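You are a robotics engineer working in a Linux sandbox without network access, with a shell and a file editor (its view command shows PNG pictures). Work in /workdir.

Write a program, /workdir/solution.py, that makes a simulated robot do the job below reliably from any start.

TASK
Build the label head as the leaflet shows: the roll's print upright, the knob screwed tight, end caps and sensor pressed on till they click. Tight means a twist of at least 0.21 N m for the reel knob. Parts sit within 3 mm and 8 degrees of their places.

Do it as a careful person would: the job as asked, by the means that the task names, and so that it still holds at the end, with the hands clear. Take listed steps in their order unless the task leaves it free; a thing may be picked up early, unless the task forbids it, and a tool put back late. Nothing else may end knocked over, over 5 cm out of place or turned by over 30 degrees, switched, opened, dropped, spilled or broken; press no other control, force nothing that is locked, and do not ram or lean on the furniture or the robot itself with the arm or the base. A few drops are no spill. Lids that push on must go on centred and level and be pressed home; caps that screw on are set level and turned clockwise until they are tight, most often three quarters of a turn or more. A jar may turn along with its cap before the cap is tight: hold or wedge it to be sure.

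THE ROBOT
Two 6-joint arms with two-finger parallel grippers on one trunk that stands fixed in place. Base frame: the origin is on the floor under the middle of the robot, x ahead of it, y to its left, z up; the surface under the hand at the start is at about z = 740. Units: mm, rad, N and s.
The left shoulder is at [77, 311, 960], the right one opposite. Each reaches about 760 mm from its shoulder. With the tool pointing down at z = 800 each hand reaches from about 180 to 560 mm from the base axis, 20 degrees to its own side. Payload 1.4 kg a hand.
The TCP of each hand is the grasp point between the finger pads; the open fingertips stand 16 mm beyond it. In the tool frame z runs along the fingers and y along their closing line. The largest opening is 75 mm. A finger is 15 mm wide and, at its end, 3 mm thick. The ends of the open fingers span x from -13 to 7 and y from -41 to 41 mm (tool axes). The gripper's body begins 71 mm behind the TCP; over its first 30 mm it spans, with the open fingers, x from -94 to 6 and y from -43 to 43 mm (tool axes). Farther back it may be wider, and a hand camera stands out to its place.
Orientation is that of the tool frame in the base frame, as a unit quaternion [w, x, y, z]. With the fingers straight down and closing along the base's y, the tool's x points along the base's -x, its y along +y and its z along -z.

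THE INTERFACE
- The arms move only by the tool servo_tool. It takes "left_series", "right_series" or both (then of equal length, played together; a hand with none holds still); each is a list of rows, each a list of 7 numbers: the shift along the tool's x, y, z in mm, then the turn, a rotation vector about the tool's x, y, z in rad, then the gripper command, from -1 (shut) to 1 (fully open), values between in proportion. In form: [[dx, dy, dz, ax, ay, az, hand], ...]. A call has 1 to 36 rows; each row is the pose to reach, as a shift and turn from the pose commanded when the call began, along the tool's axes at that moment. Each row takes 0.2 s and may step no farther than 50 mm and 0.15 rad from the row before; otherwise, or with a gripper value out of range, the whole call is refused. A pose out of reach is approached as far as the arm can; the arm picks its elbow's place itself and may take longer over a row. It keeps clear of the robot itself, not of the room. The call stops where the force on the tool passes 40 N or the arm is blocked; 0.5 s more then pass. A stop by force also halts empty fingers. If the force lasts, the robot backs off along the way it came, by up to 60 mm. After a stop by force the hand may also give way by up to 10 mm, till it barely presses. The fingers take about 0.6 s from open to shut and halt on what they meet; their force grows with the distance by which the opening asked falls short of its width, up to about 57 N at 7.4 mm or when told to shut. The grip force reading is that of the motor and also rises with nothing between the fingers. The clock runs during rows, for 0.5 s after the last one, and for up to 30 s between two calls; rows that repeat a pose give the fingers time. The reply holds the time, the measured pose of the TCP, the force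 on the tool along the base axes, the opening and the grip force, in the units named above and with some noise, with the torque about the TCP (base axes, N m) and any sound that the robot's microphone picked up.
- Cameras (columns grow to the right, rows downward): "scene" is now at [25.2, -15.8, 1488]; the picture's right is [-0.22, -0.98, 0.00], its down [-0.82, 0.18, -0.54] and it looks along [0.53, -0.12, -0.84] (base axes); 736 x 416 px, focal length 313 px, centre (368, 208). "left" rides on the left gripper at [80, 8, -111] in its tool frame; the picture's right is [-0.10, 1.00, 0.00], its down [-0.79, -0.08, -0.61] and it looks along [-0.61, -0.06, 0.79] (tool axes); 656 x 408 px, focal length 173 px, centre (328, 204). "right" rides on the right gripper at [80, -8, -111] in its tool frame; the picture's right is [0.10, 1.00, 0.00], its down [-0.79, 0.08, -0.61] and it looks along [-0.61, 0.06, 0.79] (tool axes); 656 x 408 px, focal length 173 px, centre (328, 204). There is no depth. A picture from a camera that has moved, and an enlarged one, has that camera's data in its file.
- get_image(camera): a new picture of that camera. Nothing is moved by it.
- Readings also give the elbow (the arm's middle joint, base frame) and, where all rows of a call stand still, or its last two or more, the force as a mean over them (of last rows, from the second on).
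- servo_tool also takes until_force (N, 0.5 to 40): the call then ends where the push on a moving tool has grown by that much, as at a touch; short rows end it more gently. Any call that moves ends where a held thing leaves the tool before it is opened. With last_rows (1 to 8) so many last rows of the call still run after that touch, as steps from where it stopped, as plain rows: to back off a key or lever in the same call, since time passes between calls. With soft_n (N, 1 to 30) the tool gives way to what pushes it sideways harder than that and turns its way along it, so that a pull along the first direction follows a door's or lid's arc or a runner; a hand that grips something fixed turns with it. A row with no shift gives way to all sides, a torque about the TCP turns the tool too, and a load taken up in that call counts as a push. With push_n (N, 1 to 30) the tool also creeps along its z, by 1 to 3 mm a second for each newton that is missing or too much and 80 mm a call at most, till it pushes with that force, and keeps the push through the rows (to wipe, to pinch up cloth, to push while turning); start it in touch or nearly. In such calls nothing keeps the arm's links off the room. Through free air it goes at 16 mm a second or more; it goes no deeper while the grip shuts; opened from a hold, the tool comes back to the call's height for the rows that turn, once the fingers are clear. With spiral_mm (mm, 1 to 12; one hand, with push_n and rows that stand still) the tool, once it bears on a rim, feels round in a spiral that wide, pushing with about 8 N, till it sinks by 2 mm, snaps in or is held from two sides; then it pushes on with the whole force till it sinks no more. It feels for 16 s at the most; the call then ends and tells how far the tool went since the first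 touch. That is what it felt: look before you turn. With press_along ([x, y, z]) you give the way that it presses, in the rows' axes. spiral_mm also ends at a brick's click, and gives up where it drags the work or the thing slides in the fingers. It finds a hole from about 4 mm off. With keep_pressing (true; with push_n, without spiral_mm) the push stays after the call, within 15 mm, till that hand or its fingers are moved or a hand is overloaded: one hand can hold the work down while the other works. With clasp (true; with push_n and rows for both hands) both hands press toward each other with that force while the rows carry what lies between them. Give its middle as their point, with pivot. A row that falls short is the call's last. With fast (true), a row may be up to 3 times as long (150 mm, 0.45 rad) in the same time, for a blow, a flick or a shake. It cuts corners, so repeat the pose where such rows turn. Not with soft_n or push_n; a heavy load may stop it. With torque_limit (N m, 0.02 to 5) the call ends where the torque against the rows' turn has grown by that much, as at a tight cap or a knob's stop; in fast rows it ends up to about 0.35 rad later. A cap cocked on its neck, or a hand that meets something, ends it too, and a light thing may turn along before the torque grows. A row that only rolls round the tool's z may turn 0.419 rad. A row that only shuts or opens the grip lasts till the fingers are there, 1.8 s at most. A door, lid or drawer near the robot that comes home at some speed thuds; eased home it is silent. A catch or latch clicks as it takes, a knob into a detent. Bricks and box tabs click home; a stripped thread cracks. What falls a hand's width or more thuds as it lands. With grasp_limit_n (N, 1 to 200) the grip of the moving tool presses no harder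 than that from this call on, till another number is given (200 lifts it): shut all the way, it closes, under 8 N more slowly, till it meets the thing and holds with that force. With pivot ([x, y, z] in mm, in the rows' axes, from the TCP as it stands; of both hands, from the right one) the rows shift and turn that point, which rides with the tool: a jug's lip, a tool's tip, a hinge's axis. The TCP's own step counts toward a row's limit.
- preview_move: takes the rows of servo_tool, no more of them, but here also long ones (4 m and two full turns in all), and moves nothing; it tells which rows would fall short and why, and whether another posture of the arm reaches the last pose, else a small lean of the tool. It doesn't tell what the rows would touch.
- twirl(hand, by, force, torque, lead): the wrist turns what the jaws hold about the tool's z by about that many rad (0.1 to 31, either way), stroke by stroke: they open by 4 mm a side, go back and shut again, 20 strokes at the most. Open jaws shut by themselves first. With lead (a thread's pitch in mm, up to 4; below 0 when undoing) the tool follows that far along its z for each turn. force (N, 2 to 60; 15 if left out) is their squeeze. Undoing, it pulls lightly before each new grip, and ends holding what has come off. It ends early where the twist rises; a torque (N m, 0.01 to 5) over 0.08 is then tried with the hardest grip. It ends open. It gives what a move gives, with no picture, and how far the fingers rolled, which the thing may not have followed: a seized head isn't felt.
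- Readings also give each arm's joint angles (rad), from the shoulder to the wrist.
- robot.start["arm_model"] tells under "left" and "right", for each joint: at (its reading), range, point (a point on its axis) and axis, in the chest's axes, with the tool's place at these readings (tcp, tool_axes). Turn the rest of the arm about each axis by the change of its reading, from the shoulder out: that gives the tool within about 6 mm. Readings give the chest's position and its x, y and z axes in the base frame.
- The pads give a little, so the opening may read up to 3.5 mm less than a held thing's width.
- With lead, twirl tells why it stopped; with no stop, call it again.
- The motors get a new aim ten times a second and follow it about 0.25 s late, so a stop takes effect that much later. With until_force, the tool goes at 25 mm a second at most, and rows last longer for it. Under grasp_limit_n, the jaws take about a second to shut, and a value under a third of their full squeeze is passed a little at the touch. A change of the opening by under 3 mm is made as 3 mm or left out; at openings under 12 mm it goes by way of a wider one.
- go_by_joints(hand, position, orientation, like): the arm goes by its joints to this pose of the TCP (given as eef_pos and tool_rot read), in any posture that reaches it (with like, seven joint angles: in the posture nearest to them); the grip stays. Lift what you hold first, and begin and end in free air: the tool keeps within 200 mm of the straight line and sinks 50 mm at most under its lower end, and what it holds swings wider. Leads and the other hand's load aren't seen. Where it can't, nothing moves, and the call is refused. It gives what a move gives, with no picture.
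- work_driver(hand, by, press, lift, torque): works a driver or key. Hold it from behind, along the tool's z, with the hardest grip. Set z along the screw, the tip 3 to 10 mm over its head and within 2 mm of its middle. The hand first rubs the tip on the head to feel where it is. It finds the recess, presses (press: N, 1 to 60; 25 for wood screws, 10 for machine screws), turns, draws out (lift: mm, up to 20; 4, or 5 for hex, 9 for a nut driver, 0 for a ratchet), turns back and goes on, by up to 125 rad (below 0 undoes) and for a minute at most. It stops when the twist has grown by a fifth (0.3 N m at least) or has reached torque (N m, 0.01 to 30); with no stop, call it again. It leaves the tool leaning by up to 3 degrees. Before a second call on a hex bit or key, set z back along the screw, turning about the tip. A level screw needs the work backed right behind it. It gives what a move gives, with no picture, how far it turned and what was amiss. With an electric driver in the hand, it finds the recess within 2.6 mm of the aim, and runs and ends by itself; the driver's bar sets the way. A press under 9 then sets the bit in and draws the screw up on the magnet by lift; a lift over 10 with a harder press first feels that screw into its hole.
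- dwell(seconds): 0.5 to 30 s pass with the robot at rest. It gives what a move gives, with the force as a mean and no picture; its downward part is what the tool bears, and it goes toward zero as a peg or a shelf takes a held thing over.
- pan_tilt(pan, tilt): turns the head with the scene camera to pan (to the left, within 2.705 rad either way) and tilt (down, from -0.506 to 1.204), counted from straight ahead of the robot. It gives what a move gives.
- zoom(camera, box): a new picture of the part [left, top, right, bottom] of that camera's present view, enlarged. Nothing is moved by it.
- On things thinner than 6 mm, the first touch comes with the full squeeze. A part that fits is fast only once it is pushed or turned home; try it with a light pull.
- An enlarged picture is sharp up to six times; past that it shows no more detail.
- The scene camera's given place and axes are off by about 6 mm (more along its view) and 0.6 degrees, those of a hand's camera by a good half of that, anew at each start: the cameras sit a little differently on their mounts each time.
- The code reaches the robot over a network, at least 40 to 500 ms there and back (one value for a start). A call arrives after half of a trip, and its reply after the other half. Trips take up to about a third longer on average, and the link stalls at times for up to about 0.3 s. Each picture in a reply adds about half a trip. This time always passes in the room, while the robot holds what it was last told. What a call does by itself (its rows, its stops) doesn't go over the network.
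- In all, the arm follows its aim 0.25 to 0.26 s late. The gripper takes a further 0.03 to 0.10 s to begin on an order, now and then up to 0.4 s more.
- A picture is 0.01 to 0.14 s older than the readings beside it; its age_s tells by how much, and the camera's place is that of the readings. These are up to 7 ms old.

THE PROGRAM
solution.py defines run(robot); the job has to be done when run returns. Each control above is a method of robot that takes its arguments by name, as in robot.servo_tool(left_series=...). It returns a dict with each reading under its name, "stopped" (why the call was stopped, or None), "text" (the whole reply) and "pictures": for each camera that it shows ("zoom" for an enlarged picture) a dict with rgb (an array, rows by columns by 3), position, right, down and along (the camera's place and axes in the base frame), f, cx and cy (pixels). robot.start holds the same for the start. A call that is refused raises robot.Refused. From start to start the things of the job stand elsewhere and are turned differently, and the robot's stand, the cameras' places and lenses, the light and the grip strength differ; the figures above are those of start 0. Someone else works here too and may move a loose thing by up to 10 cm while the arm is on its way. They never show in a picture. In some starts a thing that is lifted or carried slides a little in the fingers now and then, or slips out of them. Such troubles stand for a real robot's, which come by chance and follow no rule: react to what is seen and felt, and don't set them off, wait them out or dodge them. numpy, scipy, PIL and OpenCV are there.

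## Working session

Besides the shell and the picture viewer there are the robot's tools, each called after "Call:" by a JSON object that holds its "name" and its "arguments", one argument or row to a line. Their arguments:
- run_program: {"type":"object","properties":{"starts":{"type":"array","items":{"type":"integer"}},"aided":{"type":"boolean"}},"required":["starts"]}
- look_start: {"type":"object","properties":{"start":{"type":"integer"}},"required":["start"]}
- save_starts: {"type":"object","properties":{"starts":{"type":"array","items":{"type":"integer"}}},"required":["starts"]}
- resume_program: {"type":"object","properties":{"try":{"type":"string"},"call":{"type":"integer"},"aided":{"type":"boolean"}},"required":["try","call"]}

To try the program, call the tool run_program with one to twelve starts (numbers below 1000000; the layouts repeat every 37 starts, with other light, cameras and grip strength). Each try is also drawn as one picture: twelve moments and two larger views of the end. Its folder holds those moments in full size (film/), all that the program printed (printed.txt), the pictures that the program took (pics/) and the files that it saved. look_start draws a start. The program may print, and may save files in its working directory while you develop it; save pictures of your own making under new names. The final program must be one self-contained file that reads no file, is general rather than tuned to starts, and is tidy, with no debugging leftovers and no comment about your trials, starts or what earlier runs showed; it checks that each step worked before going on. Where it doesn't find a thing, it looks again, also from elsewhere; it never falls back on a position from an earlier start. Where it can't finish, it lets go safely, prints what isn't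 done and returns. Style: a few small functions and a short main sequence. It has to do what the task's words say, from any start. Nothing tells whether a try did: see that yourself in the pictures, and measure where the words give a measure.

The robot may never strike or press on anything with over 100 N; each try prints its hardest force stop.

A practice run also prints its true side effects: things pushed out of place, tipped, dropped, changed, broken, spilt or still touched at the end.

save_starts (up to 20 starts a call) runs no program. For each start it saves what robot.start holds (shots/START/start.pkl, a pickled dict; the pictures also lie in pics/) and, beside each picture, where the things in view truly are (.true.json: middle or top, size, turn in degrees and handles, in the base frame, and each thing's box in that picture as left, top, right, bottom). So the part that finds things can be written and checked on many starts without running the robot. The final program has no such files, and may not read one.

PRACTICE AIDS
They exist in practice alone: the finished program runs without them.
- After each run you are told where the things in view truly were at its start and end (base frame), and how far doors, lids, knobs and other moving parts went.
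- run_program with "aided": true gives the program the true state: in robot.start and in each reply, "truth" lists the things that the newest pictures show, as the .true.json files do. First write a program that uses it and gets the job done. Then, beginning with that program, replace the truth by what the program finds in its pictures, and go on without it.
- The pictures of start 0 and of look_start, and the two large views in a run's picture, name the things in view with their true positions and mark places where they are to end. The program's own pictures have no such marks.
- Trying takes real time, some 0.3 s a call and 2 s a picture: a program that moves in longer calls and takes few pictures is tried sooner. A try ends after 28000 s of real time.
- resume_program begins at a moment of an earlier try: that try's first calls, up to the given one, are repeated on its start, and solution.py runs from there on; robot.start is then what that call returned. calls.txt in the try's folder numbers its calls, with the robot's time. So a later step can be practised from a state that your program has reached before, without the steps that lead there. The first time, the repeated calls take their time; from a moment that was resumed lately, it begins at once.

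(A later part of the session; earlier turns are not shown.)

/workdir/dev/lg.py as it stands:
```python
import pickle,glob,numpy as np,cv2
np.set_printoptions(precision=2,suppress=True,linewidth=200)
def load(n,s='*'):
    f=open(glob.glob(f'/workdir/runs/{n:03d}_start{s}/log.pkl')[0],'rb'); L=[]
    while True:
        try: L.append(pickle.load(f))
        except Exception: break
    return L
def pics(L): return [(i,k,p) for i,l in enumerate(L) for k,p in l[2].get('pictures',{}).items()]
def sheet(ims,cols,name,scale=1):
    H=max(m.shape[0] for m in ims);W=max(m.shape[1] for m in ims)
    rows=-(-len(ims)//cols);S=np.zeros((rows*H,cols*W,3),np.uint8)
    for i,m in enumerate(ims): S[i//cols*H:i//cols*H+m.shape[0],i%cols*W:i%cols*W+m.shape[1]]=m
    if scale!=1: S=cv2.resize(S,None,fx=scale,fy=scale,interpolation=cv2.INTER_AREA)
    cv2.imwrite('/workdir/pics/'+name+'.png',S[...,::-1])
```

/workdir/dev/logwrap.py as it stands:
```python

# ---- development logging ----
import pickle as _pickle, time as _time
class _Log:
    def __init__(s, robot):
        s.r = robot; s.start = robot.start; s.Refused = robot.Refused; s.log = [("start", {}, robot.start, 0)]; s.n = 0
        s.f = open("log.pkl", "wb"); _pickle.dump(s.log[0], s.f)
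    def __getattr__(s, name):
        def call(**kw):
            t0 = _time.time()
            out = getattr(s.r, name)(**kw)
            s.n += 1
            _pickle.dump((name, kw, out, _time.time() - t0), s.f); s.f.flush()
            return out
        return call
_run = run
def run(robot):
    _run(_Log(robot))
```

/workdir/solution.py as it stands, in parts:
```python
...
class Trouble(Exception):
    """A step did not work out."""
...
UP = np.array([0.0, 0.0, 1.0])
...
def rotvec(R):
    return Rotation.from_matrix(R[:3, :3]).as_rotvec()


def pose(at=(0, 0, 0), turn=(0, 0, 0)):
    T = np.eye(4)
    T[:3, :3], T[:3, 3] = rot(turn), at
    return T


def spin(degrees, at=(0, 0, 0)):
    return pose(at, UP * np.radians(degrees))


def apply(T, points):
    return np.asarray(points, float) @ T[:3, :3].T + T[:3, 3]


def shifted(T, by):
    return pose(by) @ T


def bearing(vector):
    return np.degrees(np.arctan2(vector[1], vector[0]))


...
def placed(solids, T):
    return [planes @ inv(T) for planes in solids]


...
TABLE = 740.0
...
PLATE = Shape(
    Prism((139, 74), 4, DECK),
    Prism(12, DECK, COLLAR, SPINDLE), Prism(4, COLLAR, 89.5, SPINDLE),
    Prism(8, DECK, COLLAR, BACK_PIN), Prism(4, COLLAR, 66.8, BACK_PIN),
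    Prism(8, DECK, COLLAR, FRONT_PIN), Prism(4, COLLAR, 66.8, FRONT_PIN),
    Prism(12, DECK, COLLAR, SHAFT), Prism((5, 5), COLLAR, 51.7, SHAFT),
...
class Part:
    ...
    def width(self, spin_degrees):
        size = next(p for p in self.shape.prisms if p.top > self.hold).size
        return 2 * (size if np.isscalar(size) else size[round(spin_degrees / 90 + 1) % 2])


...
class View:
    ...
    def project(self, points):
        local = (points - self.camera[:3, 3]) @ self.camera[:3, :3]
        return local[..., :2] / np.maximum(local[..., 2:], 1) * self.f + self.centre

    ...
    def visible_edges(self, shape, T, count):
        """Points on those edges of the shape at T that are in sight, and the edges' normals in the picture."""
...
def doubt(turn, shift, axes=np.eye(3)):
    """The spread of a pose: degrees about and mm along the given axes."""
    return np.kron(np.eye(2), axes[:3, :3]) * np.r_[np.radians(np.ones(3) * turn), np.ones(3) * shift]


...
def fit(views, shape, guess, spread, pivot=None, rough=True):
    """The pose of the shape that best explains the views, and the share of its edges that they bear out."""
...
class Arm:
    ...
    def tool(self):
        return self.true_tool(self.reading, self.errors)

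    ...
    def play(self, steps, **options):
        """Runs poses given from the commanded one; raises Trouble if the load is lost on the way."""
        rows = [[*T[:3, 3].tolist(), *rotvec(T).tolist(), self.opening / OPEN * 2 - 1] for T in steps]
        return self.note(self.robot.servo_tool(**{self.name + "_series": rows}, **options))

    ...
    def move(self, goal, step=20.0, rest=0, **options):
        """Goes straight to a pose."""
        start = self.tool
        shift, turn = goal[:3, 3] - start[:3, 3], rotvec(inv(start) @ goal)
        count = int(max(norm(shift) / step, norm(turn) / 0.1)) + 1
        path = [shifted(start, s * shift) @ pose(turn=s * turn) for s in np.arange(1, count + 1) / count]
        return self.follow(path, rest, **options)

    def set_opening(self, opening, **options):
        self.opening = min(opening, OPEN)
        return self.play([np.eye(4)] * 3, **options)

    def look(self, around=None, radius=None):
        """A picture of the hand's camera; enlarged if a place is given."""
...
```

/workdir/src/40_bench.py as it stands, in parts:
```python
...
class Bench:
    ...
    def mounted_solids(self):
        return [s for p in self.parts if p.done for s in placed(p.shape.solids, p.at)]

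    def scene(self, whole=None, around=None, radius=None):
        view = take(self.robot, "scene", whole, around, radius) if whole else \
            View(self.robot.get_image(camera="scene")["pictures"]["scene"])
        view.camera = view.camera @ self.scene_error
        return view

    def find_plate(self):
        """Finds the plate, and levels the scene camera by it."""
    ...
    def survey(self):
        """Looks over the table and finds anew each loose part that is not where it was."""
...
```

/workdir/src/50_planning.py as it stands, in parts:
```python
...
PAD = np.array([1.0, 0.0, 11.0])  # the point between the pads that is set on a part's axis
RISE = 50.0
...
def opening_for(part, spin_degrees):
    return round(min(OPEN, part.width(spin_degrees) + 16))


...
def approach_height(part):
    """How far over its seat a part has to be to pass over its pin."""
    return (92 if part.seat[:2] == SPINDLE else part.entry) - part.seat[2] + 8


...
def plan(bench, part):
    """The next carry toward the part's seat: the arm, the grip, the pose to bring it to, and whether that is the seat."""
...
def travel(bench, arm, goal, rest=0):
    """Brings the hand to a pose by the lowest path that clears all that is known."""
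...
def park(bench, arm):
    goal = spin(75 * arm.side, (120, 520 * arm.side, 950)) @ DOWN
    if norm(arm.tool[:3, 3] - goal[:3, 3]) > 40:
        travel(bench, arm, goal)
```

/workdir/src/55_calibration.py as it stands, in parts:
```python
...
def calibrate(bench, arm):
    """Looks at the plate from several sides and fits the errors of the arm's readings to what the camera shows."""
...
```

View /workdir/pics/a.png

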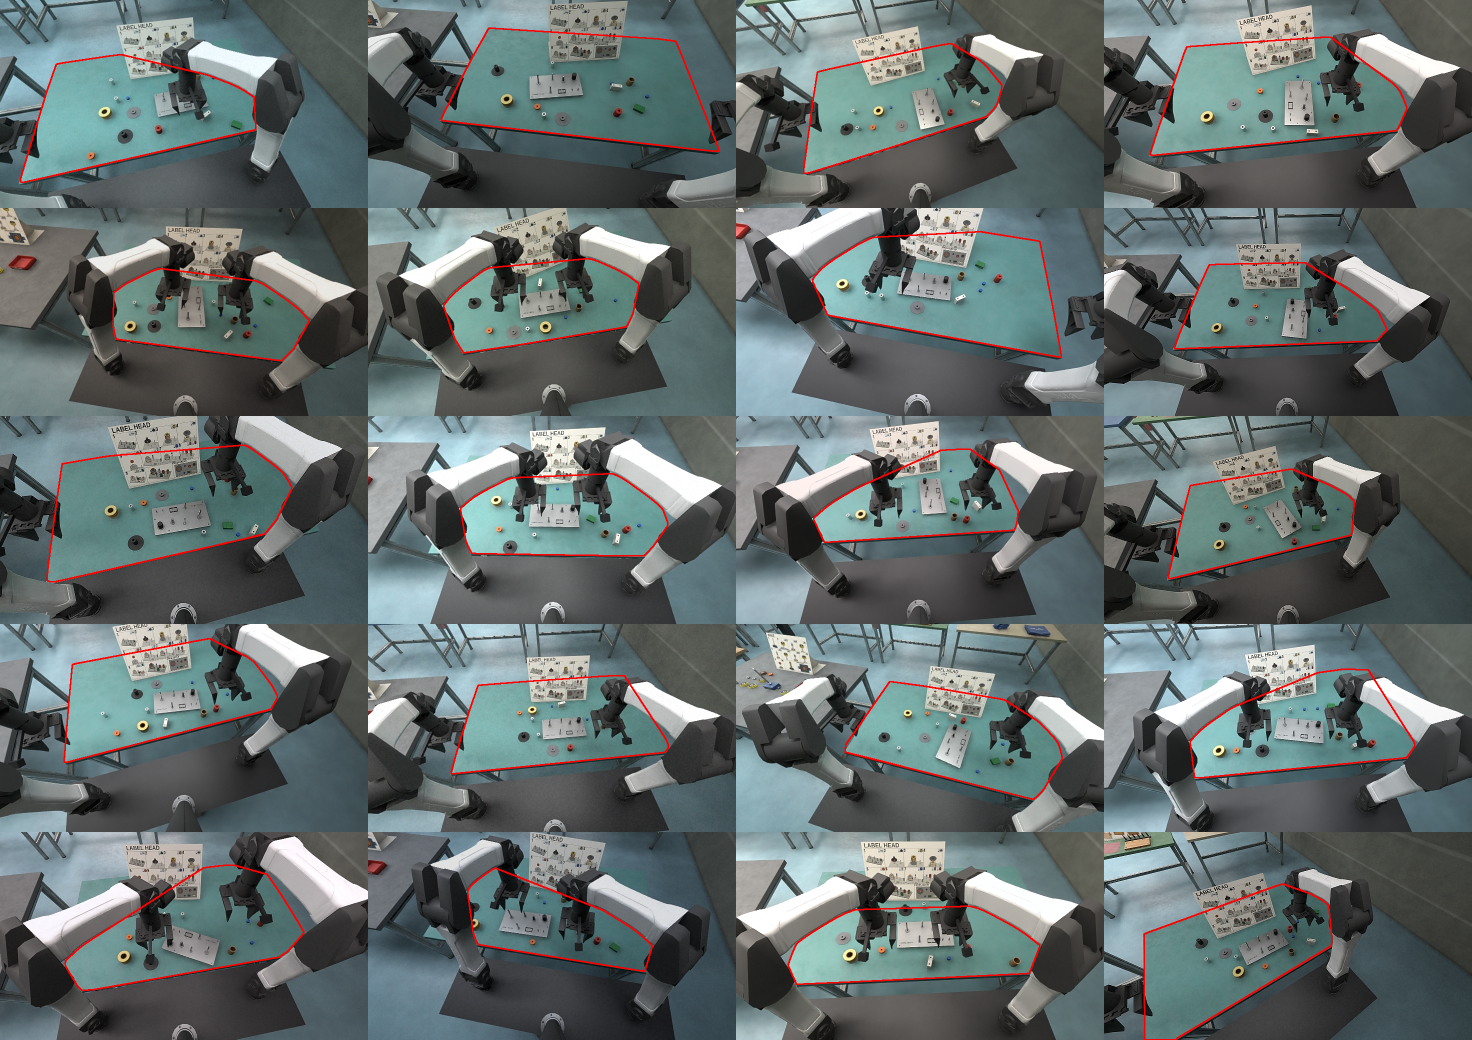

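```bash
cd /workdir && python - <<'E'
import re
# mark the debug prints so that the final build can strip them
for p in ['src/40_bench.py','src/50_planning.py','src/55_calibration.py']:
    s=open(p).read()
    s='\n'.join(l+'  #DBG' if l.strip().startswith('print(') and '#DBG' not in l else l for l in s.split('\n'))
    open(p,'w').write(s)
p='src/40_bench.py'; s=open(p).read()
s=s.replace('''    def scene(self,''','''    def move_plate(self, seen):
        plate = spin(bearing(seen[:, 0]), (*seen[:2, 3], TABLE))
        for part in self.parts:
            if part.done:
                part.at = plate @ inv(self.plate) @ part.at
        self.plate = plate

    def scene(self,''')
open(p,'w').write(s)
E
cat > src/60_handling.py <<'E'
# ---------------------------------------------------------------- taking and setting down

def settle(arm, goal, within=1.0, step=10.0, tries=4):
    """Goes to a pose, and makes up for what the soft joints fall short."""
    for _ in range(tries):
        arm.move(goal, step, rest=1)
        miss = arm.tool[:3, 3] - goal[:3, 3]
        print("    settle", miss.round(2), np.degrees(rotvec(inv(goal) @ arm.tool)).round(2), arm.force)  #DBG
        if norm(miss) < within:
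            return


def sight_loose(arm, part):
    """Fits the pose of a loose part to the hand's picture of it."""
    view = arm.look(apply(part.at, part.shape.middle), part.shape.radius + 30)
    at, borne = fit([view], part.shape, part.at, doubt((0.3, 0.3, 5), (5, 5, 1.5)))
    at, borne = fit([view], part.shape, at, doubt((0.3, 0.3, 3), (2, 2, 1.5)), rough=False)
    print("  loose", part.name, (at[:3, 3] - part.at[:3, 3]).round(1), round(borne, 2))  #DBG
    snap("loose", view, [(part.shape, at)])  #DBG
    if borne < 0.6:
        part.at = part.spot = None
        raise Trouble("it is no longer where it was")
    part.at = at


def sight_held(arm, view):
    """Fits the pose of the held part in the hand to a picture."""
    part, held = arm.load, arm.tool @ inv(arm.grip)
    at, borne = fit([view], part.shape, held, doubt((0.5, 1.5, 0.5), (2, 1.5, 2), arm.tool), arm.tool[:3, 3], rough=False)
    change = inv(arm.tool) @ at @ arm.grip
    print("  held", part.name, apply(change, PAD).round(2) - PAD, np.degrees(rotvec(change)).round(2), round(borne, 2))  #DBG
    arm.grip = inv(at) @ arm.tool
    return borne


def close_up(arm):
    part = arm.load
    return arm.look(apply(arm.tool @ inv(arm.grip), part.shape.middle - 5 * UP), max(part.shape.radius, part.shape.height / 2) + 14)


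def pick(bench, arm, part, grip):
    turn = bearing(grip[:, 1]) - 90
    arm.opening = opening_for(part, turn)
    travel(bench, arm, shifted(part.at @ grip, UP * RISE), rest=1)
    sight_loose(arm, part)
    arm.move(shifted(part.at @ grip, UP * 20), 15)
    settle(arm, part.at @ grip, 1.5, 8)
    sight_loose(arm, part)
    reply = arm.set_opening(0, grasp_limit_n=part.squeeze)
    print("  grip", part.width(turn), arm.gap, reply[arm.name + "_finger_force"])  #DBG
    if abs(arm.gap - part.width(turn) + 1) > 3.5:
        raise Trouble("the fingers missed it")
    arm.load, arm.grip = part, inv(part.at) @ arm.tool
    arm.grip = arm.grip @ pose((0, apply(inv(arm.grip), part.shape.middle)[1], 0))
    part.at = part.spot = None
    view = close_up(arm)
    sight_held(arm, view)
    snap("held", view, [(part.shape, arm.tool @ inv(arm.grip))])  #DBG
    arm.move(shifted(arm.tool, UP * RISE), 15)


def let_go(arm, rise):
    part = arm.load
    part.at = arm.tool @ inv(arm.grip)
    arm.set_opening(arm.gap + 14)
    arm.load = None
    arm.move(shifted(arm.tool, UP * rise), 12)


def put_down(bench, arm, target):
    travel(bench, arm, shifted(target @ arm.grip, UP * RISE), rest=1)
    sight_held(arm, close_up(arm))
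    settle(arm, shifted(target @ arm.grip, UP * 8), 2, 12, 2)
    arm.move(shifted(target @ arm.grip, -UP * 3), 3)
    print("  down", arm.tool[:3, 3] - (target @ arm.grip)[:3, 3], arm.force)  #DBG
    let_go(arm, RISE)


# ---------------------------------------------------------------- putting parts on the plate

def sight_both(bench, arm):
    """Fits the held part and the plate to the hand's pictures; gives the plate's pose as this hand sees it."""
    views = [arm.look(), close_up(arm)]
    sight_held(arm, views[1])
    for view in views:
        view.blinds += placed(arm.load.shape.solids, arm.tool @ inv(arm.grip)) + bench.mounted_solids()
    seen, borne = fit(views[:1], PLATE, bench.plate, doubt(0.5, 2.5), arm.tool[:3, 3])
    seen, borne = fit(views, PLATE, seen, doubt(0.5, 2.5), arm.tool[:3, 3], rough=False)
    print("  plate", (seen[:3, 3] - bench.plate[:3, 3]).round(2), np.degrees(rotvec(seen @ inv(bench.plate))).round(2), round(borne, 2))  #DBG
    snap("wide", views[0], [(PLATE, seen)])  #DBG
    snap("both", views[1], [(PLATE, seen)], [(arm.load.shape, arm.tool @ inv(arm.grip))])  #DBG
    bench.move_plate(seen)
    return seen


def insert(bench, arm, target):
    part, on_plate = arm.load, inv(bench.plate) @ target
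    over = part.entry - part.seat[2]
    travel(bench, arm, shifted(target @ arm.grip, UP * approach_height(part)), rest=1)
    for _ in range(5):
        seat = sight_both(bench, arm) @ on_plate
        off = inv(seat) @ arm.tool @ inv(arm.grip)
        print("  off", (off[:3, 3] - UP * over).round(2), np.degrees(rotvec(off)).round(2))  #DBG
        if norm(off[:2, 3]) < 0.6 and off[2, 3] < over + 6 and norm(rotvec(off)) < 0.02:
            break
        settle(arm, seat @ pose(UP * (over + 3)) @ arm.grip, 0.5, 8, 3)
    for height in [over - 8, *np.arange(over - 20, 3, -20), -2]:
        reply = arm.move(arm.tool @ inv(arm.grip) @ pose(UP * (height - off[2, 3])) @ arm.grip, 4)
        off = inv(seat) @ arm.tool @ inv(arm.grip)
        print("  go", round(height, 1), off[:3, 3].round(2), np.degrees(rotvec(off)).round(2), arm.force, reply["stopped"])  #DBG
        if off[2, 3] > height + 5:
            reply = arm.play([np.eye(4)] * 3, push_n=10, spiral_mm=3, press_along=(-arm.tool[2, :3]).tolist())
            off = inv(seat) @ arm.tool @ inv(arm.grip)
            print("  spiral", off[:3, 3].round(2), reply["text"])  #DBG
            break
    sight_both(bench, arm)
    let_go(arm, approach_height(part) + 10)
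    part.done, part.at = True, bench.plate @ on_plate
E
cat > dev/snap.py <<'E'

# ---- development pictures ----
np.set_printoptions(precision=2, suppress=True, linewidth=200)
_snaps = [0]
def snap(name, view, items, free=()):
    import copy
    im = view.rgb.copy()
    bare = copy.copy(view); bare.blinds = view.blinds[:6]
    for v, its, col in ((view, items, (255, 0, 255)), (bare, free, (255, 255, 0))):
        for shape, T in its:
            pts, _ = v.visible_edges(shape, T, 400)
            for p in v.project(apply(T, pts)):
                cv2.circle(im, tuple(np.round(p * 8).astype(int)), 4, col, -1, cv2.LINE_AA, 3)
    _snaps[0] += 1
    cv2.putText(im, f"{_snaps[0]} {name}", (4, 16), 0, 0.6, (255, 255, 255), 2)
    cv2.imwrite(f"snap_{_snaps[0]:03d}_{name}.jpg", im[..., ::-1])
    print("    snap", _snaps[0], name)
E
cat > dev/mk.sh <<'E'
#!/bin/bash
cd /workdir && cat src/*.py "$@" dev/snap.py dev/logwrap.py > solution.py && python -m py_compile solution.py
E
cat > dev/main_a.py <<'E'


def run(robot):
    bench = Bench(robot)
    try:
        for arm in bench.arms:
            park(bench, arm)
        bench.find_plate()
        bench.survey()
        for arm in bench.arms:
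            calibrate(bench, arm)
        for part in bench.parts[:3] + bench.parts[4:6]:
            while not part.done:
                arm, grip, target, is_seat = plan(bench, part)
                park(bench, bench.arms[arm is bench.arms[0]])
                pick(bench, arm, part, grip)
                (insert if is_seat else put_down)(bench, arm, target)
    except Trouble as e:
        print("TROUBLE", e)
    print(' ' * 1500)
E
cat > dev/snaps.py <<'E'
import sys,glob,cv2
sys.path.insert(0,'/workdir/dev')
from lg import *
d=glob.glob(f'/workdir/runs/{int(sys.argv[1]):03d}_start{sys.argv[2]}')[0]
ims=[cv2.imread(glob.glob(f'{d}/snap_{int(k):03d}_*')[0])[...,::-1] for k in sys.argv[3:]]
sheet(ims,3 if len(ims)>4 else 2,'a',0.75 if len(ims)>4 else 1)
E
dev/mk.sh dev/main_a.py
```

```text
(no output)
```

Call:
{"name": "run_program", "arguments": {
  "starts": [8],
  "aided": true
}}

```text
start 8: the program ran to its end; ended at 98 s after 47 calls; force stops 0; side effects: none; picture: runs/008_start8/film.png
truly, at the start (base frame, mm): label head plate middle [372.0, -82.0, 786.0], turned 88.0 degrees; reel hub middle [292.0, 156.0, 762.0], turned 35.0 degrees; narrow label roll middle [473.0, 252.0, 760.0], turned -178.0 degrees; reel disc middle [532.0, -12.0, 747.0], turned 96.0 degrees; guide roller middle [260.0, -168.0, 761.0], turned -60.0 degrees; guide roller middle [475.0, 153.0, 761.0], turned -4.0 degrees; drive roller middle [552.0, -397.0, 761.0], turned -74.0 degrees; card core middle [459.0, -401.0, 761.0], turned 10.0 degrees; peel block middle [219.0, -407.0, 761.0], turned 134.0 degrees; reel knob middle [498.0, 91.0, 748.0], turned 117.0 degrees; end cap middle [537.0, -182.0, 747.0], turned 179.0 degrees; end cap middle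 [221.0, -335.0, 747.0], turned 154.0 degrees; gap sensor middle [276.0, -301.0, 749.0], turned -14.0 degrees
truly, at the end (base frame, mm): label head plate middle [372.0, -82.0, 786.0], turned 88.0 degrees; reel hub middle [348.0, 137.0, 762.0], turned 31.0 degrees; narrow label roll middle [473.0, 252.0, 760.0], turned -178.0 degrees; reel disc middle [532.0, -12.0, 747.0], turned 96.0 degrees; guide roller middle [260.0, -168.0, 761.0], turned -60.0 degrees; guide roller middle [475.0, 153.0, 761.0], turned -4.0 degrees; drive roller middle [552.0, -397.0, 761.0], turned -74.0 degrees; card core middle [459.0, -401.0, 761.0], turned 10.0 degrees; peel block middle [219.0, -407.0, 761.0], turned 134.0 degrees; reel knob middle [498.0, 91.0, 748.0], turned 117.0 degrees; end cap middle [537.0, -182.0, 747.0], turned 179.0 degrees; end cap middle [221.0, -335.0, 747.0], turned 154.0 degrees; gap sensor middle [276.0, -301.0, 749.0], turned -14.0 degrees
  760.] 0.83 [ 537. -177.  740.] 1.0
  cal left [295.  15. 907.] 0.91 [ 4.6 -7.3  4.1]
  cal left [371. -12. 876.] 0.95 [-2.1 -2.1  0.2]
  cal left [397.  55. 877.] 0.93 [ 2.  -0.9  0.7]
  cal left [312.  -5. 877.] 0.88 [-0.5  0.7  1.8]
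  cal left [360. -64. 877.] 0.94 [0.5 0.8 2. ]
  cal left [306. -76. 876.] 0.94 [-2.1 -0.   1.1]
  errors [ 0.6  0.   0.6  0.8  0.2 -6.1] [ 4.9 -1.9  0.1] [-0.1  0.   0.2] [-3.1 -0.1 -1.2] 0.79
  cal right [ 274. -149.  907.] 0.9 [-11.8  -0.5  -3.4]
  cal right [306. -75. 876.] 0.9 [ 2.7 -0.1  2. ]
  cal right [352. -93. 877.] 0.89 [1.4 1.1 0.2]
  cal right [357. -89. 876.] 0.92 [-0.3  0.3 -0.3]
  cal right [ 362. -213.  877.] 0.91 [-0.7 -2.6 -1.6]
  cal right [ 365. -144.  876.] 0.91 [-0.7 -0.4 -0.1]
  errors [ 1.2  0.2  0.2 -1.2 -3.   1.5] [-1.   6.6  0.5] [-0.1 -0.4 -0.3] [ 0.3  1.5 -0.9] 0.84
  plan reel hub right tilt 0 cost 0.3 0.0 to [ 350. -168.  757.]
  loose reel hub [ 0.2 -0.7  0. ] 0.03
    snap 1 loose
TROUBLE it is no longer where it was
```

```bash
cd /workdir && cat > dev/main_a.py <<'E'


def run(robot):
    bench = Bench(robot)
    try:
        for arm in bench.arms:
            park(bench, arm)
        bench.find_plate()
        bench.survey()
        for arm in bench.arms:
            calibrate(bench, arm)
        for part in bench.parts[:3] + bench.parts[4:6]:
            for _ in range(4):
                if part.done: break
                if part.at is None:
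                    for arm in bench.arms:
                        park(bench, arm)
                    bench.survey()
                arm, grip, target, is_seat = plan(bench, part)
                park(bench, bench.arms[arm is bench.arms[0]])
                try:
                    pick(bench, arm, part, grip)
                except Trouble as e:
                    print("TROUBLE", e); continue
                (insert if is_seat else put_down)(bench, arm, target)
    except Trouble as e:
        print("TROUBLE", e)
    print(' ' * 1500)
E
dev/mk.sh dev/main_a.py
```

```text
(no output)
```

Call:
{"name": "run_program", "arguments": {
  "starts": [8],
  "aided": true
}}

```text
start 8: the program ran to its end; ended at 369 s after 208 calls; force stops 0; side effects: none; picture: runs/009_start8/film.png
truly, at the start (base frame, mm): label head plate middle [372.0, -82.0, 786.0], turned 88.0 degrees; reel hub middle [292.0, 156.0, 762.0], turned 35.0 degrees; narrow label roll middle [473.0, 252.0, 760.0], turned -178.0 degrees; reel disc middle [532.0, -12.0, 747.0], turned 96.0 degrees; guide roller middle [260.0, -168.0, 761.0], turned -60.0 degrees; guide roller middle [475.0, 153.0, 761.0], turned -4.0 degrees; drive roller middle [552.0, -397.0, 761.0], turned -74.0 degrees; card core middle [459.0, -401.0, 761.0], turned 10.0 degrees; peel block middle [219.0, -407.0, 761.0], turned 134.0 degrees; reel knob middle [498.0, 91.0, 748.0], turned 117.0 degrees; end cap middle [537.0, -182.0, 747.0], turned 179.0 degrees; end cap middle [221.0, -335.0, 747.0], turned 154.0 degrees; gap sensor middle [276.0, -301.0, 749.0], turned -14.0 degrees
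truly, at the end (base frame, mm): label head plate middle [372.0, -82.0, 786.0], turned 88.0 degrees; reel hub middle [349.0, -172.0, 781.0], turned 169.0 degrees; narrow label roll middle [349.0, -173.0, 782.0], turned 93.0 degrees; reel disc middle [350.0, -172.0, 811.0], turned 152.0 degrees; guide roller middle [332.0, -93.0, 780.0], turned -82.0 degrees; guide roller middle [434.0, -123.0, 777.0], turned -145.0 degrees; drive roller middle [552.0, -397.0, 761.0], turned -74.0 degrees; card core middle [459.0, -401.0, 761.0], turned 10.0 degrees; peel block middle [219.0, -407.0, 761.0], turned 134.0 degrees; end cap middle [537.0, -182.0, 747.0], turned 179.0 degrees; end cap middle [221.0, -335.0, 747.0], turned 154.0 degrees; gap sensor middle [276.0, -301.0, 749.0], turned -14.0 degrees; label head leaflet middle [716.0, -47.0, 873.0], turned -88.0 degrees
e: [-0.3, 0.2, 8.5]
left_mean force: [-1.21, 1.21, 7.78]
left_torque: [0.05, 0.06, 0.0]
left_finger_gap: 18.9
left_finger_force: 32.7
left_joint angles: [0.874, 0.89, 0.0, 1.138, 0.623, 1.592, 0.14]
left_elbow: [204.1, 127.0, 1126.1]
right_eef_pos: [124.5, -521.7, 954.7]
right_tool_rot: [0.01, 0.627, 0.778, 0.024]
right_contact_force: [0.4, 0.4, -0.7]
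right_mean force: [0.03, -0.1, 0.0]
right_torque: [-0.04, 0.0, 0.0]
right_finger_gap: 31.7
right_finger_force: 0.0
right_joint angles: [-1.33, 0.028, 0.0, 1.902, 1.225, 1.518, 0.026]
right_elbow: [66.9, -326.2, 1223.9]
left joints allow a turn about the tool's z of: [2.269, -1.92]
the left tool went since the first touch: [0.3, -0.4, 0.4]
chest position: [-0.3, -0.0, 960.1]
chest axes: [[1.0, 0.0, 0.0001], [0.0, 1.0, -0.0001], [-0.0001, 0.0001, 1.0]]
head pan, tilt: [-0.002, 1.002]
  held front guide roller [-0.01 -0.01 -0.02] [ 0.03  0.16 -0.01] 0.82
  plate [-2.83 -0.74 -0.78] [-0.19  0.07 -0.28] 0.93
    snap 57 wide
    snap 58 both
```

```bash
cd /workdir && grep -E '^ +(plan|loose|held|plate|off|go|spiral|grip|settle|down)|TROUBLE|since the first' runs/009_start8/printed.txt | cut -c1-150 | head -120
```

```text
  plan reel hub right tilt 0 cost 0.3 0.0 to [ 350. -168.  757.]
  loose reel hub [-12.8  -0.1   0.2] 0.04
TROUBLE it is no longer where it was
  plan reel hub right tilt -6 cost 2.7 0.0 to [ 350. -168.  757.]
  loose reel hub [1.2 2.  2.5] 0.86
    settle [0.14 0.34 0.94] [ 0.21  0.22 -0.06] [ 0.6  2.7 -0.5]
  loose reel hub [-0.8  0.  -0.4] 0.92
  grip 24.8 24.0 36.7
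  held reel hub [-0.38  0.83 -0.41] [ 0.11 -0.25  0.02] 0.83
  held reel hub [-0.06  0.02  0.08] [0.02 0.05 0.  ] 0.8
  plate [ 0.24 -0.03 -0.71] [-0.16  0.36 -0.07] 0.93
  off [ 2.88 -1.64 13.89] [-1.32  0.17  0.05]
    settle [-1.58 -0.64 -1.05] [ 0.22  0.2  -0.03] [-0.2  1.   0.1]
    settle [-0.15  0.2  -0.32] [ 0.1   0.   -0.12] [-0.3  0.  -0.9]
  held reel hub [-0.01  0.03  0.  ] [-0.   -0.02 -0.  ] 0.81
  plate [-0.75  0.66 -0.72] [-0.24  0.41  0.13] 0.93
  off [-0.1   0.12  2.95] [-0.11 -0.18 -0.02]
  go 65.6 [-0.66 -1.18 65.84] [ 0.02 -0.14 -0.25] [ 1.1 -0.5  0.3] None
  go 53.6 [-1.28 -0.21 54.86] [-0.21 -0.1  -0.43] [-0.1 -0.3 -0.3] None
  go 33.6 [-0.47 -0.27 33.89] [-0.08 -0.17 -0.26] [-0.4 -0.4 -1.1] None
  go 13.6 [-0.81 -0.04 13.43] [ 0.03 -0.14 -0.25] [ 0.1  0.1 -0.6] None
  go -2 [-1.19  0.01  1.25] [-0.07 -0.17 -0.25] [ 0.2 -0.7  3.5] None
  held reel hub [-0.04 -0.    0.02] [-0.02  0.06 -0.  ] 0.78
  plate [ 0.2  -0.28 -0.38] [-0.08  0.47 -0.06] 0.91
  plan label roll left tilt 24 cost 6.8 0.0 to [ 350. -167.  760.]
  loose label roll [ 0.8  3.2 -2.2] 0.9
    settle [ 0.3  -0.06  0.79] [-0.29 -0.12  0.18] [-1.3 -0.6  1. ]
  loose label roll [-0.2  1.7 -0.4] 0.8
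  grip 57.8 56.3 32.7
  held label roll [-0.45 -0.21  1.2 ] [-0.14  0.06  0.06] 0.69
  held label roll [ 0.12 -0.07  0.03] [ 0.1  -0.3  -0.04] 0.72
  plate [ 1.83 -1.59  1.62] [-0.3  -0.2   0.29] 0.93
  off [-1.11  0.33 41.1 ] [0.61 0.32 0.26]
    settle [ 0.16  0.76 -0.56] [0.01 0.08 0.33] [ 0.4  0.8 -0.4]
    settle [-0.42  0.24 -0.86] [0.04 0.07 0.48] [-1.6  3.4 -0.4]
    settle [-0.45  0.48 -2.15] [-0.14  0.14  0.11] [-1.2  1.3 -0.6]
  held label roll [-0.36  0.03  0.42] [-0.01 -0.16  0.01] 0.73
  plate [0.13 0.31 1.46] [-0.4  -0.08  0.02] 0.94
  off [ 1.57 -0.97  1.41] [ 0.18  0.05 -0.07]
    settle [ 0.49  0.43 -4.08] [ 0.1   0.11 -0.32] [ 1.5 -2.9 -1.5]
    settle [ 0.1   0.42 -1.58] [ 0.1   0.11 -0.32] [ 0.9 -2.1 -1.6]
    settle [ 1.24 -0.51  2.11] [ 0.01 -0.08 -0.14] [ 0.9 -4.6 -0.4]
  held label roll [-0.08 -0.01  0.1 ] [ 0.   -0.04 -0.  ] 0.71
  plate [ 0.07 -0.3   2.25] [-0.33 -0.06 -0.01] 0.93
  off [ 0.9  -0.27  3.48] [-0.09 -0.04 -0.07]
    settle [-1.33  1.21 -2.48] [0.13 0.32 0.03] [-0.7  1.7 -0.4]
    settle [1.18 0.82 0.51] [-0.23  0.    0.01] [-1.4 -0.4 -1. ]
    settle [ 0.91 -0.31  1.88] [-0.08 -0.23  0.13] [ 0.  -0.5 -0.9]
  held label roll [-0.33 -0.01  0.38] [ 0.03 -0.13 -0.01] 0.67
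  plate [-0.47 -0.22  1.99] [-0.34 -0.12 -0.03] 0.94
  off [1.75 1.51 5.58] [ 0.17 -0.29 -0.02]
    settle [ 0.47  2.03 -2.64] [-0.03  0.12  0.02] [ 2.  -2.5 -0.8]
    settle [-0.38  0.89  0.54] [ 0.03 -0.05  0.17] [-0.4  0.7 -0.9]
    settle [ 0.87 -1.33  4.69] [ 0.02 -0.49  0.12] [-0.3  1.4 -1.1]
  held label roll [ 0.35  0.05 -0.42] [-0.04  0.14  0.02] 0.7
  plate [-0.89 -0.61  1.82] [-0.33 -0.05 -0.12] 0.94
  off [1.96 1.29 8.74] [ 0.32 -0.34 -0.01]
    settle [0.5  0.19 1.53] [ 0.05 -0.1  -0.04] [-0.9  1.2 -1.1]
    settle [0.79 0.3  1.02] [-0.03 -0.2  -0.13] [-0.8 -0.2 -0.2]
    settle [-0.51  0.91 -0.91] [-0.05  0.39 -0.07] [-0.2 -0.3 -1.6]
  go 33.0 [-0.38  0.38 28.57] [-0.08  0.3   0.1 ] [0.3 0.4 0.8] None
  go 21.0 [-1.11  1.1  19.49] [-0.09  0.28  0.2 ] [ 1.2 -1.   0.1] None
  go -2 [-0.42 -0.05 -0.79] [-0.08  0.3   0.1 ] [ 0.4  0.4 -0.1] None
  held label roll [-0.06 -0.03  0.11] [-0.   -0.02  0.  ] 0.7
  plate [-0.04 -0.06  1.96] [-0.37  0.04 -0.02] 0.93
  plan reel disc right tilt 18 cost 4.4 0.0 to [ 350. -170.  801.]
  loose reel disc [ 2.7  2.2 -0.9] 0.89
    settle [-0.64  0.22 -0.9 ] [ 0.03 -0.37 -0.14] [ 0.7 -0.3 -0.2]
  loose reel disc [-1.9  0.6  0.4] 0.94
  grip 25.2 24.6 32.7
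  held reel disc [-0.42  0.88 -0.36] [-0.03  0.06  0.01] 0.85
  held reel disc [-0.06  0.02  0.05] [ 0.05 -0.03 -0.02] 0.88
  plate [-0.56  1.64 -0.49] [ 0.11  0.24 -0.07] 0.89
  off [ 0.43 -1.77 15.07] [-0.95 -0.38 -0.44]
    settle [-0.74  0.95  0.09] [-0.25  0.01 -0.12] [-0.8  0.6 -0.1]
    settle [-0.94  0.13 -0.11] [-0.26  0.02 -0.12] [ 0.  -0.1 -0.7]
    settle [-0.46 -0.38 -2.29] [ 0.1  -0.16  0.08] [1.3 0.2 0.1]
  held reel disc [ 0.    0.   -0.01] [ 0.04 -0.03 -0.01] 0.89
  plate [ 0.07 -0.1  -0.06] [ 0.11  0.27 -0.07] 0.89
  off [-0.43 -0.26  0.18] [-0.1  -0.16 -0.  ]
  go 21.6 [ 0.37  0.47 24.9 ] [-0.08 -0.36  0.11] [0.5 0.7 0.4] None
  go 9.6 [-0.24  0.44  9.82] [-0.   -0.13 -0.02] [-0.7  0.9 -0.4] None
  go -2 [-0.32  0.34  1.32] [ 0.11 -0.15 -0.  ] [-0.5  0.   5.2] None
  held reel disc [0.03 0.   0.04] [-0.07  0.21  0.02] 0.86
  plate [-0.86  0.32 -0.08] [0.06 0.28 0.12] 0.92
  plan back guide roller right tilt 0 cost 1.8 0.0 to [331. -90. 757.]
  loose back guide roller [-0.9 -1.  -1. ] 0.85
    settle [0.31 0.68 0.68] [0.04 0.06 0.2 ] [ 0.7 -0.8  0.6]
  loose back guide roller [-0.2 -0.9  1. ] 0.81
  grip 20 17.9 33.7
  held back guide roller [-0.86  0.99  0.32] [-0.4  -1.46 -0.  ] 0.8
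  held back guide roller [-0.02 -0.   -0.06] [ 0.02 -0.02  0.  ] 0.73
  plate [0.15 0.7  0.09] [0.16 0.11 0.1 ] 0.92
  off [-0.8   0.2  10.99] [ 0.04 -0.21 -0.21]
    settle [2.01 2.08 2.19] [ 0.35 -0.53  0.31] [-0.1 -0.7  0.1]
    settle [-0.15 -1.19 -1.63] [-0.04  0.2  -0.13] [-1.1  0.9 -0.1]
    settle [-0.45 -0.68 -1.53] [-0.04  0.2  -0.2 ] [ 0.  -0.4  0.1]
  held back guide roller [ 0.04 -0.01 -0.06] [ 0.02 -0.01  0.  ] 0.76
  plate [ 0.63 -1.11  0.08] [ 0.08  0.1  -0.2 ] 0.91
  off [-0.29 -0.44  1.64] [-0.18  0.03  0.35]
  go 42.6 [-0.03  1.28 44.24] [0.14 0.01 0.33] [ 0.  -0.3  0.4] None
  go 30.6 [-0.59  1.23 30.95] [0.14 0.01 0.33] [-0.2 -1.  -0.7] None
  go 10.6 [-0.61  1.02 10.7 ] [-0.02 -0.01  0.49] [ 0.1 -0.4 -0.6] None
  go -2 [-0.57  1.07  0.11] [-0.02 -0.02  0.33] [-0.8  0.5  1.2] None
  held back guide roller [ 0.25 -0.03 -0.41] [0.1  0.01 0.  ] 0.86
  plate [-0.68  0.46  0.42] [0.12 0.08 0.04] 0.87
  plan front guide roller left tilt 18 cost 4.2 0.0 to [ 416. -110.  757.]
  loose front guide roller [ 1.3  3.3 -2.2] 0.91
    settle [ 0.27  0.88 -0.71] [-0.23 -0.31  0.03] [-0.2 -0.8  0.5]
  loose front guide roller [0.3 0.5 0.5] 0.89
  grip 20 18.9 33.0
  held front guide roller [-0.01 -0.11  0.66] [ 0.22  1.89 -0.08] 0.83
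  held front guide roller [-0.18 -0.04  0.27] [-0.15  0.45  0.06] 0.88
  plate [ 2.12 -1.48  1.42] [-0.33 -0.23  0.01] 0.93
  off [ 1.2   0.51 15.31] [0.14 0.52 0.44]
    settle [ 0.04  1.01 -5.64] [-0.18  0.45  0.35] [ 1.2 -1.2  0.4]
    settle [-1.26  1.3  -3.95] [-0.05  0.5   0.21] [-0.8  0.5 -0.9]
    settle [-0.22 -0.03  0.15] [ 0.26 -0.18  0.19] [-0.4  0.4 -0.7]
  held front guide roller [0.   0.03 0.01] [ 0.02  0.1  -0.01] 0.84
  plate [0.58 0.59 1.75] [-0.34 -0.08  0.19] 0.94
```

View /workdir/runs/009_start8/film.png

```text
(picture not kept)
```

```bash
cd /workdir && grep -E '^ +(plan|loose|held|plate|off|go|spiral|grip|settle|down|snap)|TROUBLE|since the first' runs/009_start8/printed.txt | cut -c1-150 | tail -42; python dev/snaps.py 9 8 4 8 16 54 56 58
```

```text
    settle [ 0.04  1.01 -5.64] [-0.18  0.45  0.35] [ 1.2 -1.2  0.4]
    settle [-1.26  1.3  -3.95] [-0.05  0.5   0.21] [-0.8  0.5 -0.9]
    settle [-0.22 -0.03  0.15] [ 0.26 -0.18  0.19] [-0.4  0.4 -0.7]
  held front guide roller [0.   0.03 0.01] [ 0.02  0.1  -0.01] 0.84
  plate [0.58 0.59 1.75] [-0.34 -0.08  0.19] 0.94
    snap 49 wide
    snap 50 both
  off [ 2.13 -1.47  3.75] [ 0.01 -0.33 -0.43]
    settle [-0.54 -0.44  0.22] [ 0.03 -0.22  0.07] [ 1.5 -1.1 -0.2]
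    settle [ 0.15 -0.35  3.18] [ 0.18 -0.32 -0.22] [ 0.3  0.5 -0.2]
    settle [ 0.45 -0.25  3.28] [ 0.18 -0.32 -0.22] [ 1.1 -0.1  0. ]
  held front guide roller [ 0.03  0.02 -0.02] [ 0.09 -0.08 -0.03] 0.83
  plate [0.86 0.98 1.15] [-0.33 -0.16  0.11] 0.94
    snap 51 wide
    snap 52 both
  off [ 2.36 -0.74  7.31] [-0.09 -0.5  -0.  ]
    settle [ 0.42  0.31 -1.05] [-0.27  0.11  0.06] [-0.3 -0.8 -0.2]
    settle [ 0.22  0.4  -0.26] [-0.11  0.16  0.03] [-0.6  1.  -0.5]
    settle [ 0.93 -0.61  0.08] [ 0.14 -0.09 -0.02] [ 1.  -0.4 -0.5]
  held front guide roller [-0.01  0.01 -0.02] [-0.01 -0.16  0.  ] 0.85
  plate [-0.07 -0.11  1.51] [-0.33 -0.1  -0.02] 0.94
    snap 53 wide
    snap 54 both
  off [1.15 0.53 3.16] [ 0.21 -0.28  0.06]
    settle [-0.86  2.04 -2.83] [-0.13  0.33 -0.01] [-1.2  0.6 -0.6]
    settle [ 0.3  -0.38  0.92] [-0.02  0.01  0.  ] [-0.8  1.8  0.1]
    settle [ 0.6  -0.28  1.  ] [ 0.03 -0.14 -0.01] [ 0.7 -0.2  0. ]
  held front guide roller [ 0.03  0.01 -0.04] [-0.01  0.    0.  ] 0.86
  plate [-0.07 -0.38  1.37] [-0.33 -0.17 -0.07] 0.95
    snap 55 wide
    snap 56 both
  off [0.82 0.76 4.81] [ 0.05 -0.11  0.06]
    settle [-0.95  1.71 -4.54] [0.01 0.32 0.03] [ 2.  -2.1 -0.4]
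    settle [0.61 0.38 2.52] [-0.06 -0.04 -0.07] [-1.1  0.9 -0.6]
    settle [ 0.41 -0.02  1.12] [0.11 0.02 0.01] [-0.7  2.6 -0.6]
  go 42.6 [ 1.02  2.28 49.86] [ 0.6  -0.63 -0.23] [ 1.2 -2.8  3.8] None
  spiral [ 4.53  1.61 48.34] t: 363.6
the left tool went since the first touch: [0.3, -0.4, 0.4]
  held front guide roller [-0.01 -0.01 -0.02] [ 0.03  0.16 -0.01] 0.82
  plate [-2.83 -0.74 -0.78] [-0.19  0.07 -0.28] 0.93
    snap 57 wide
    snap 58 both
```

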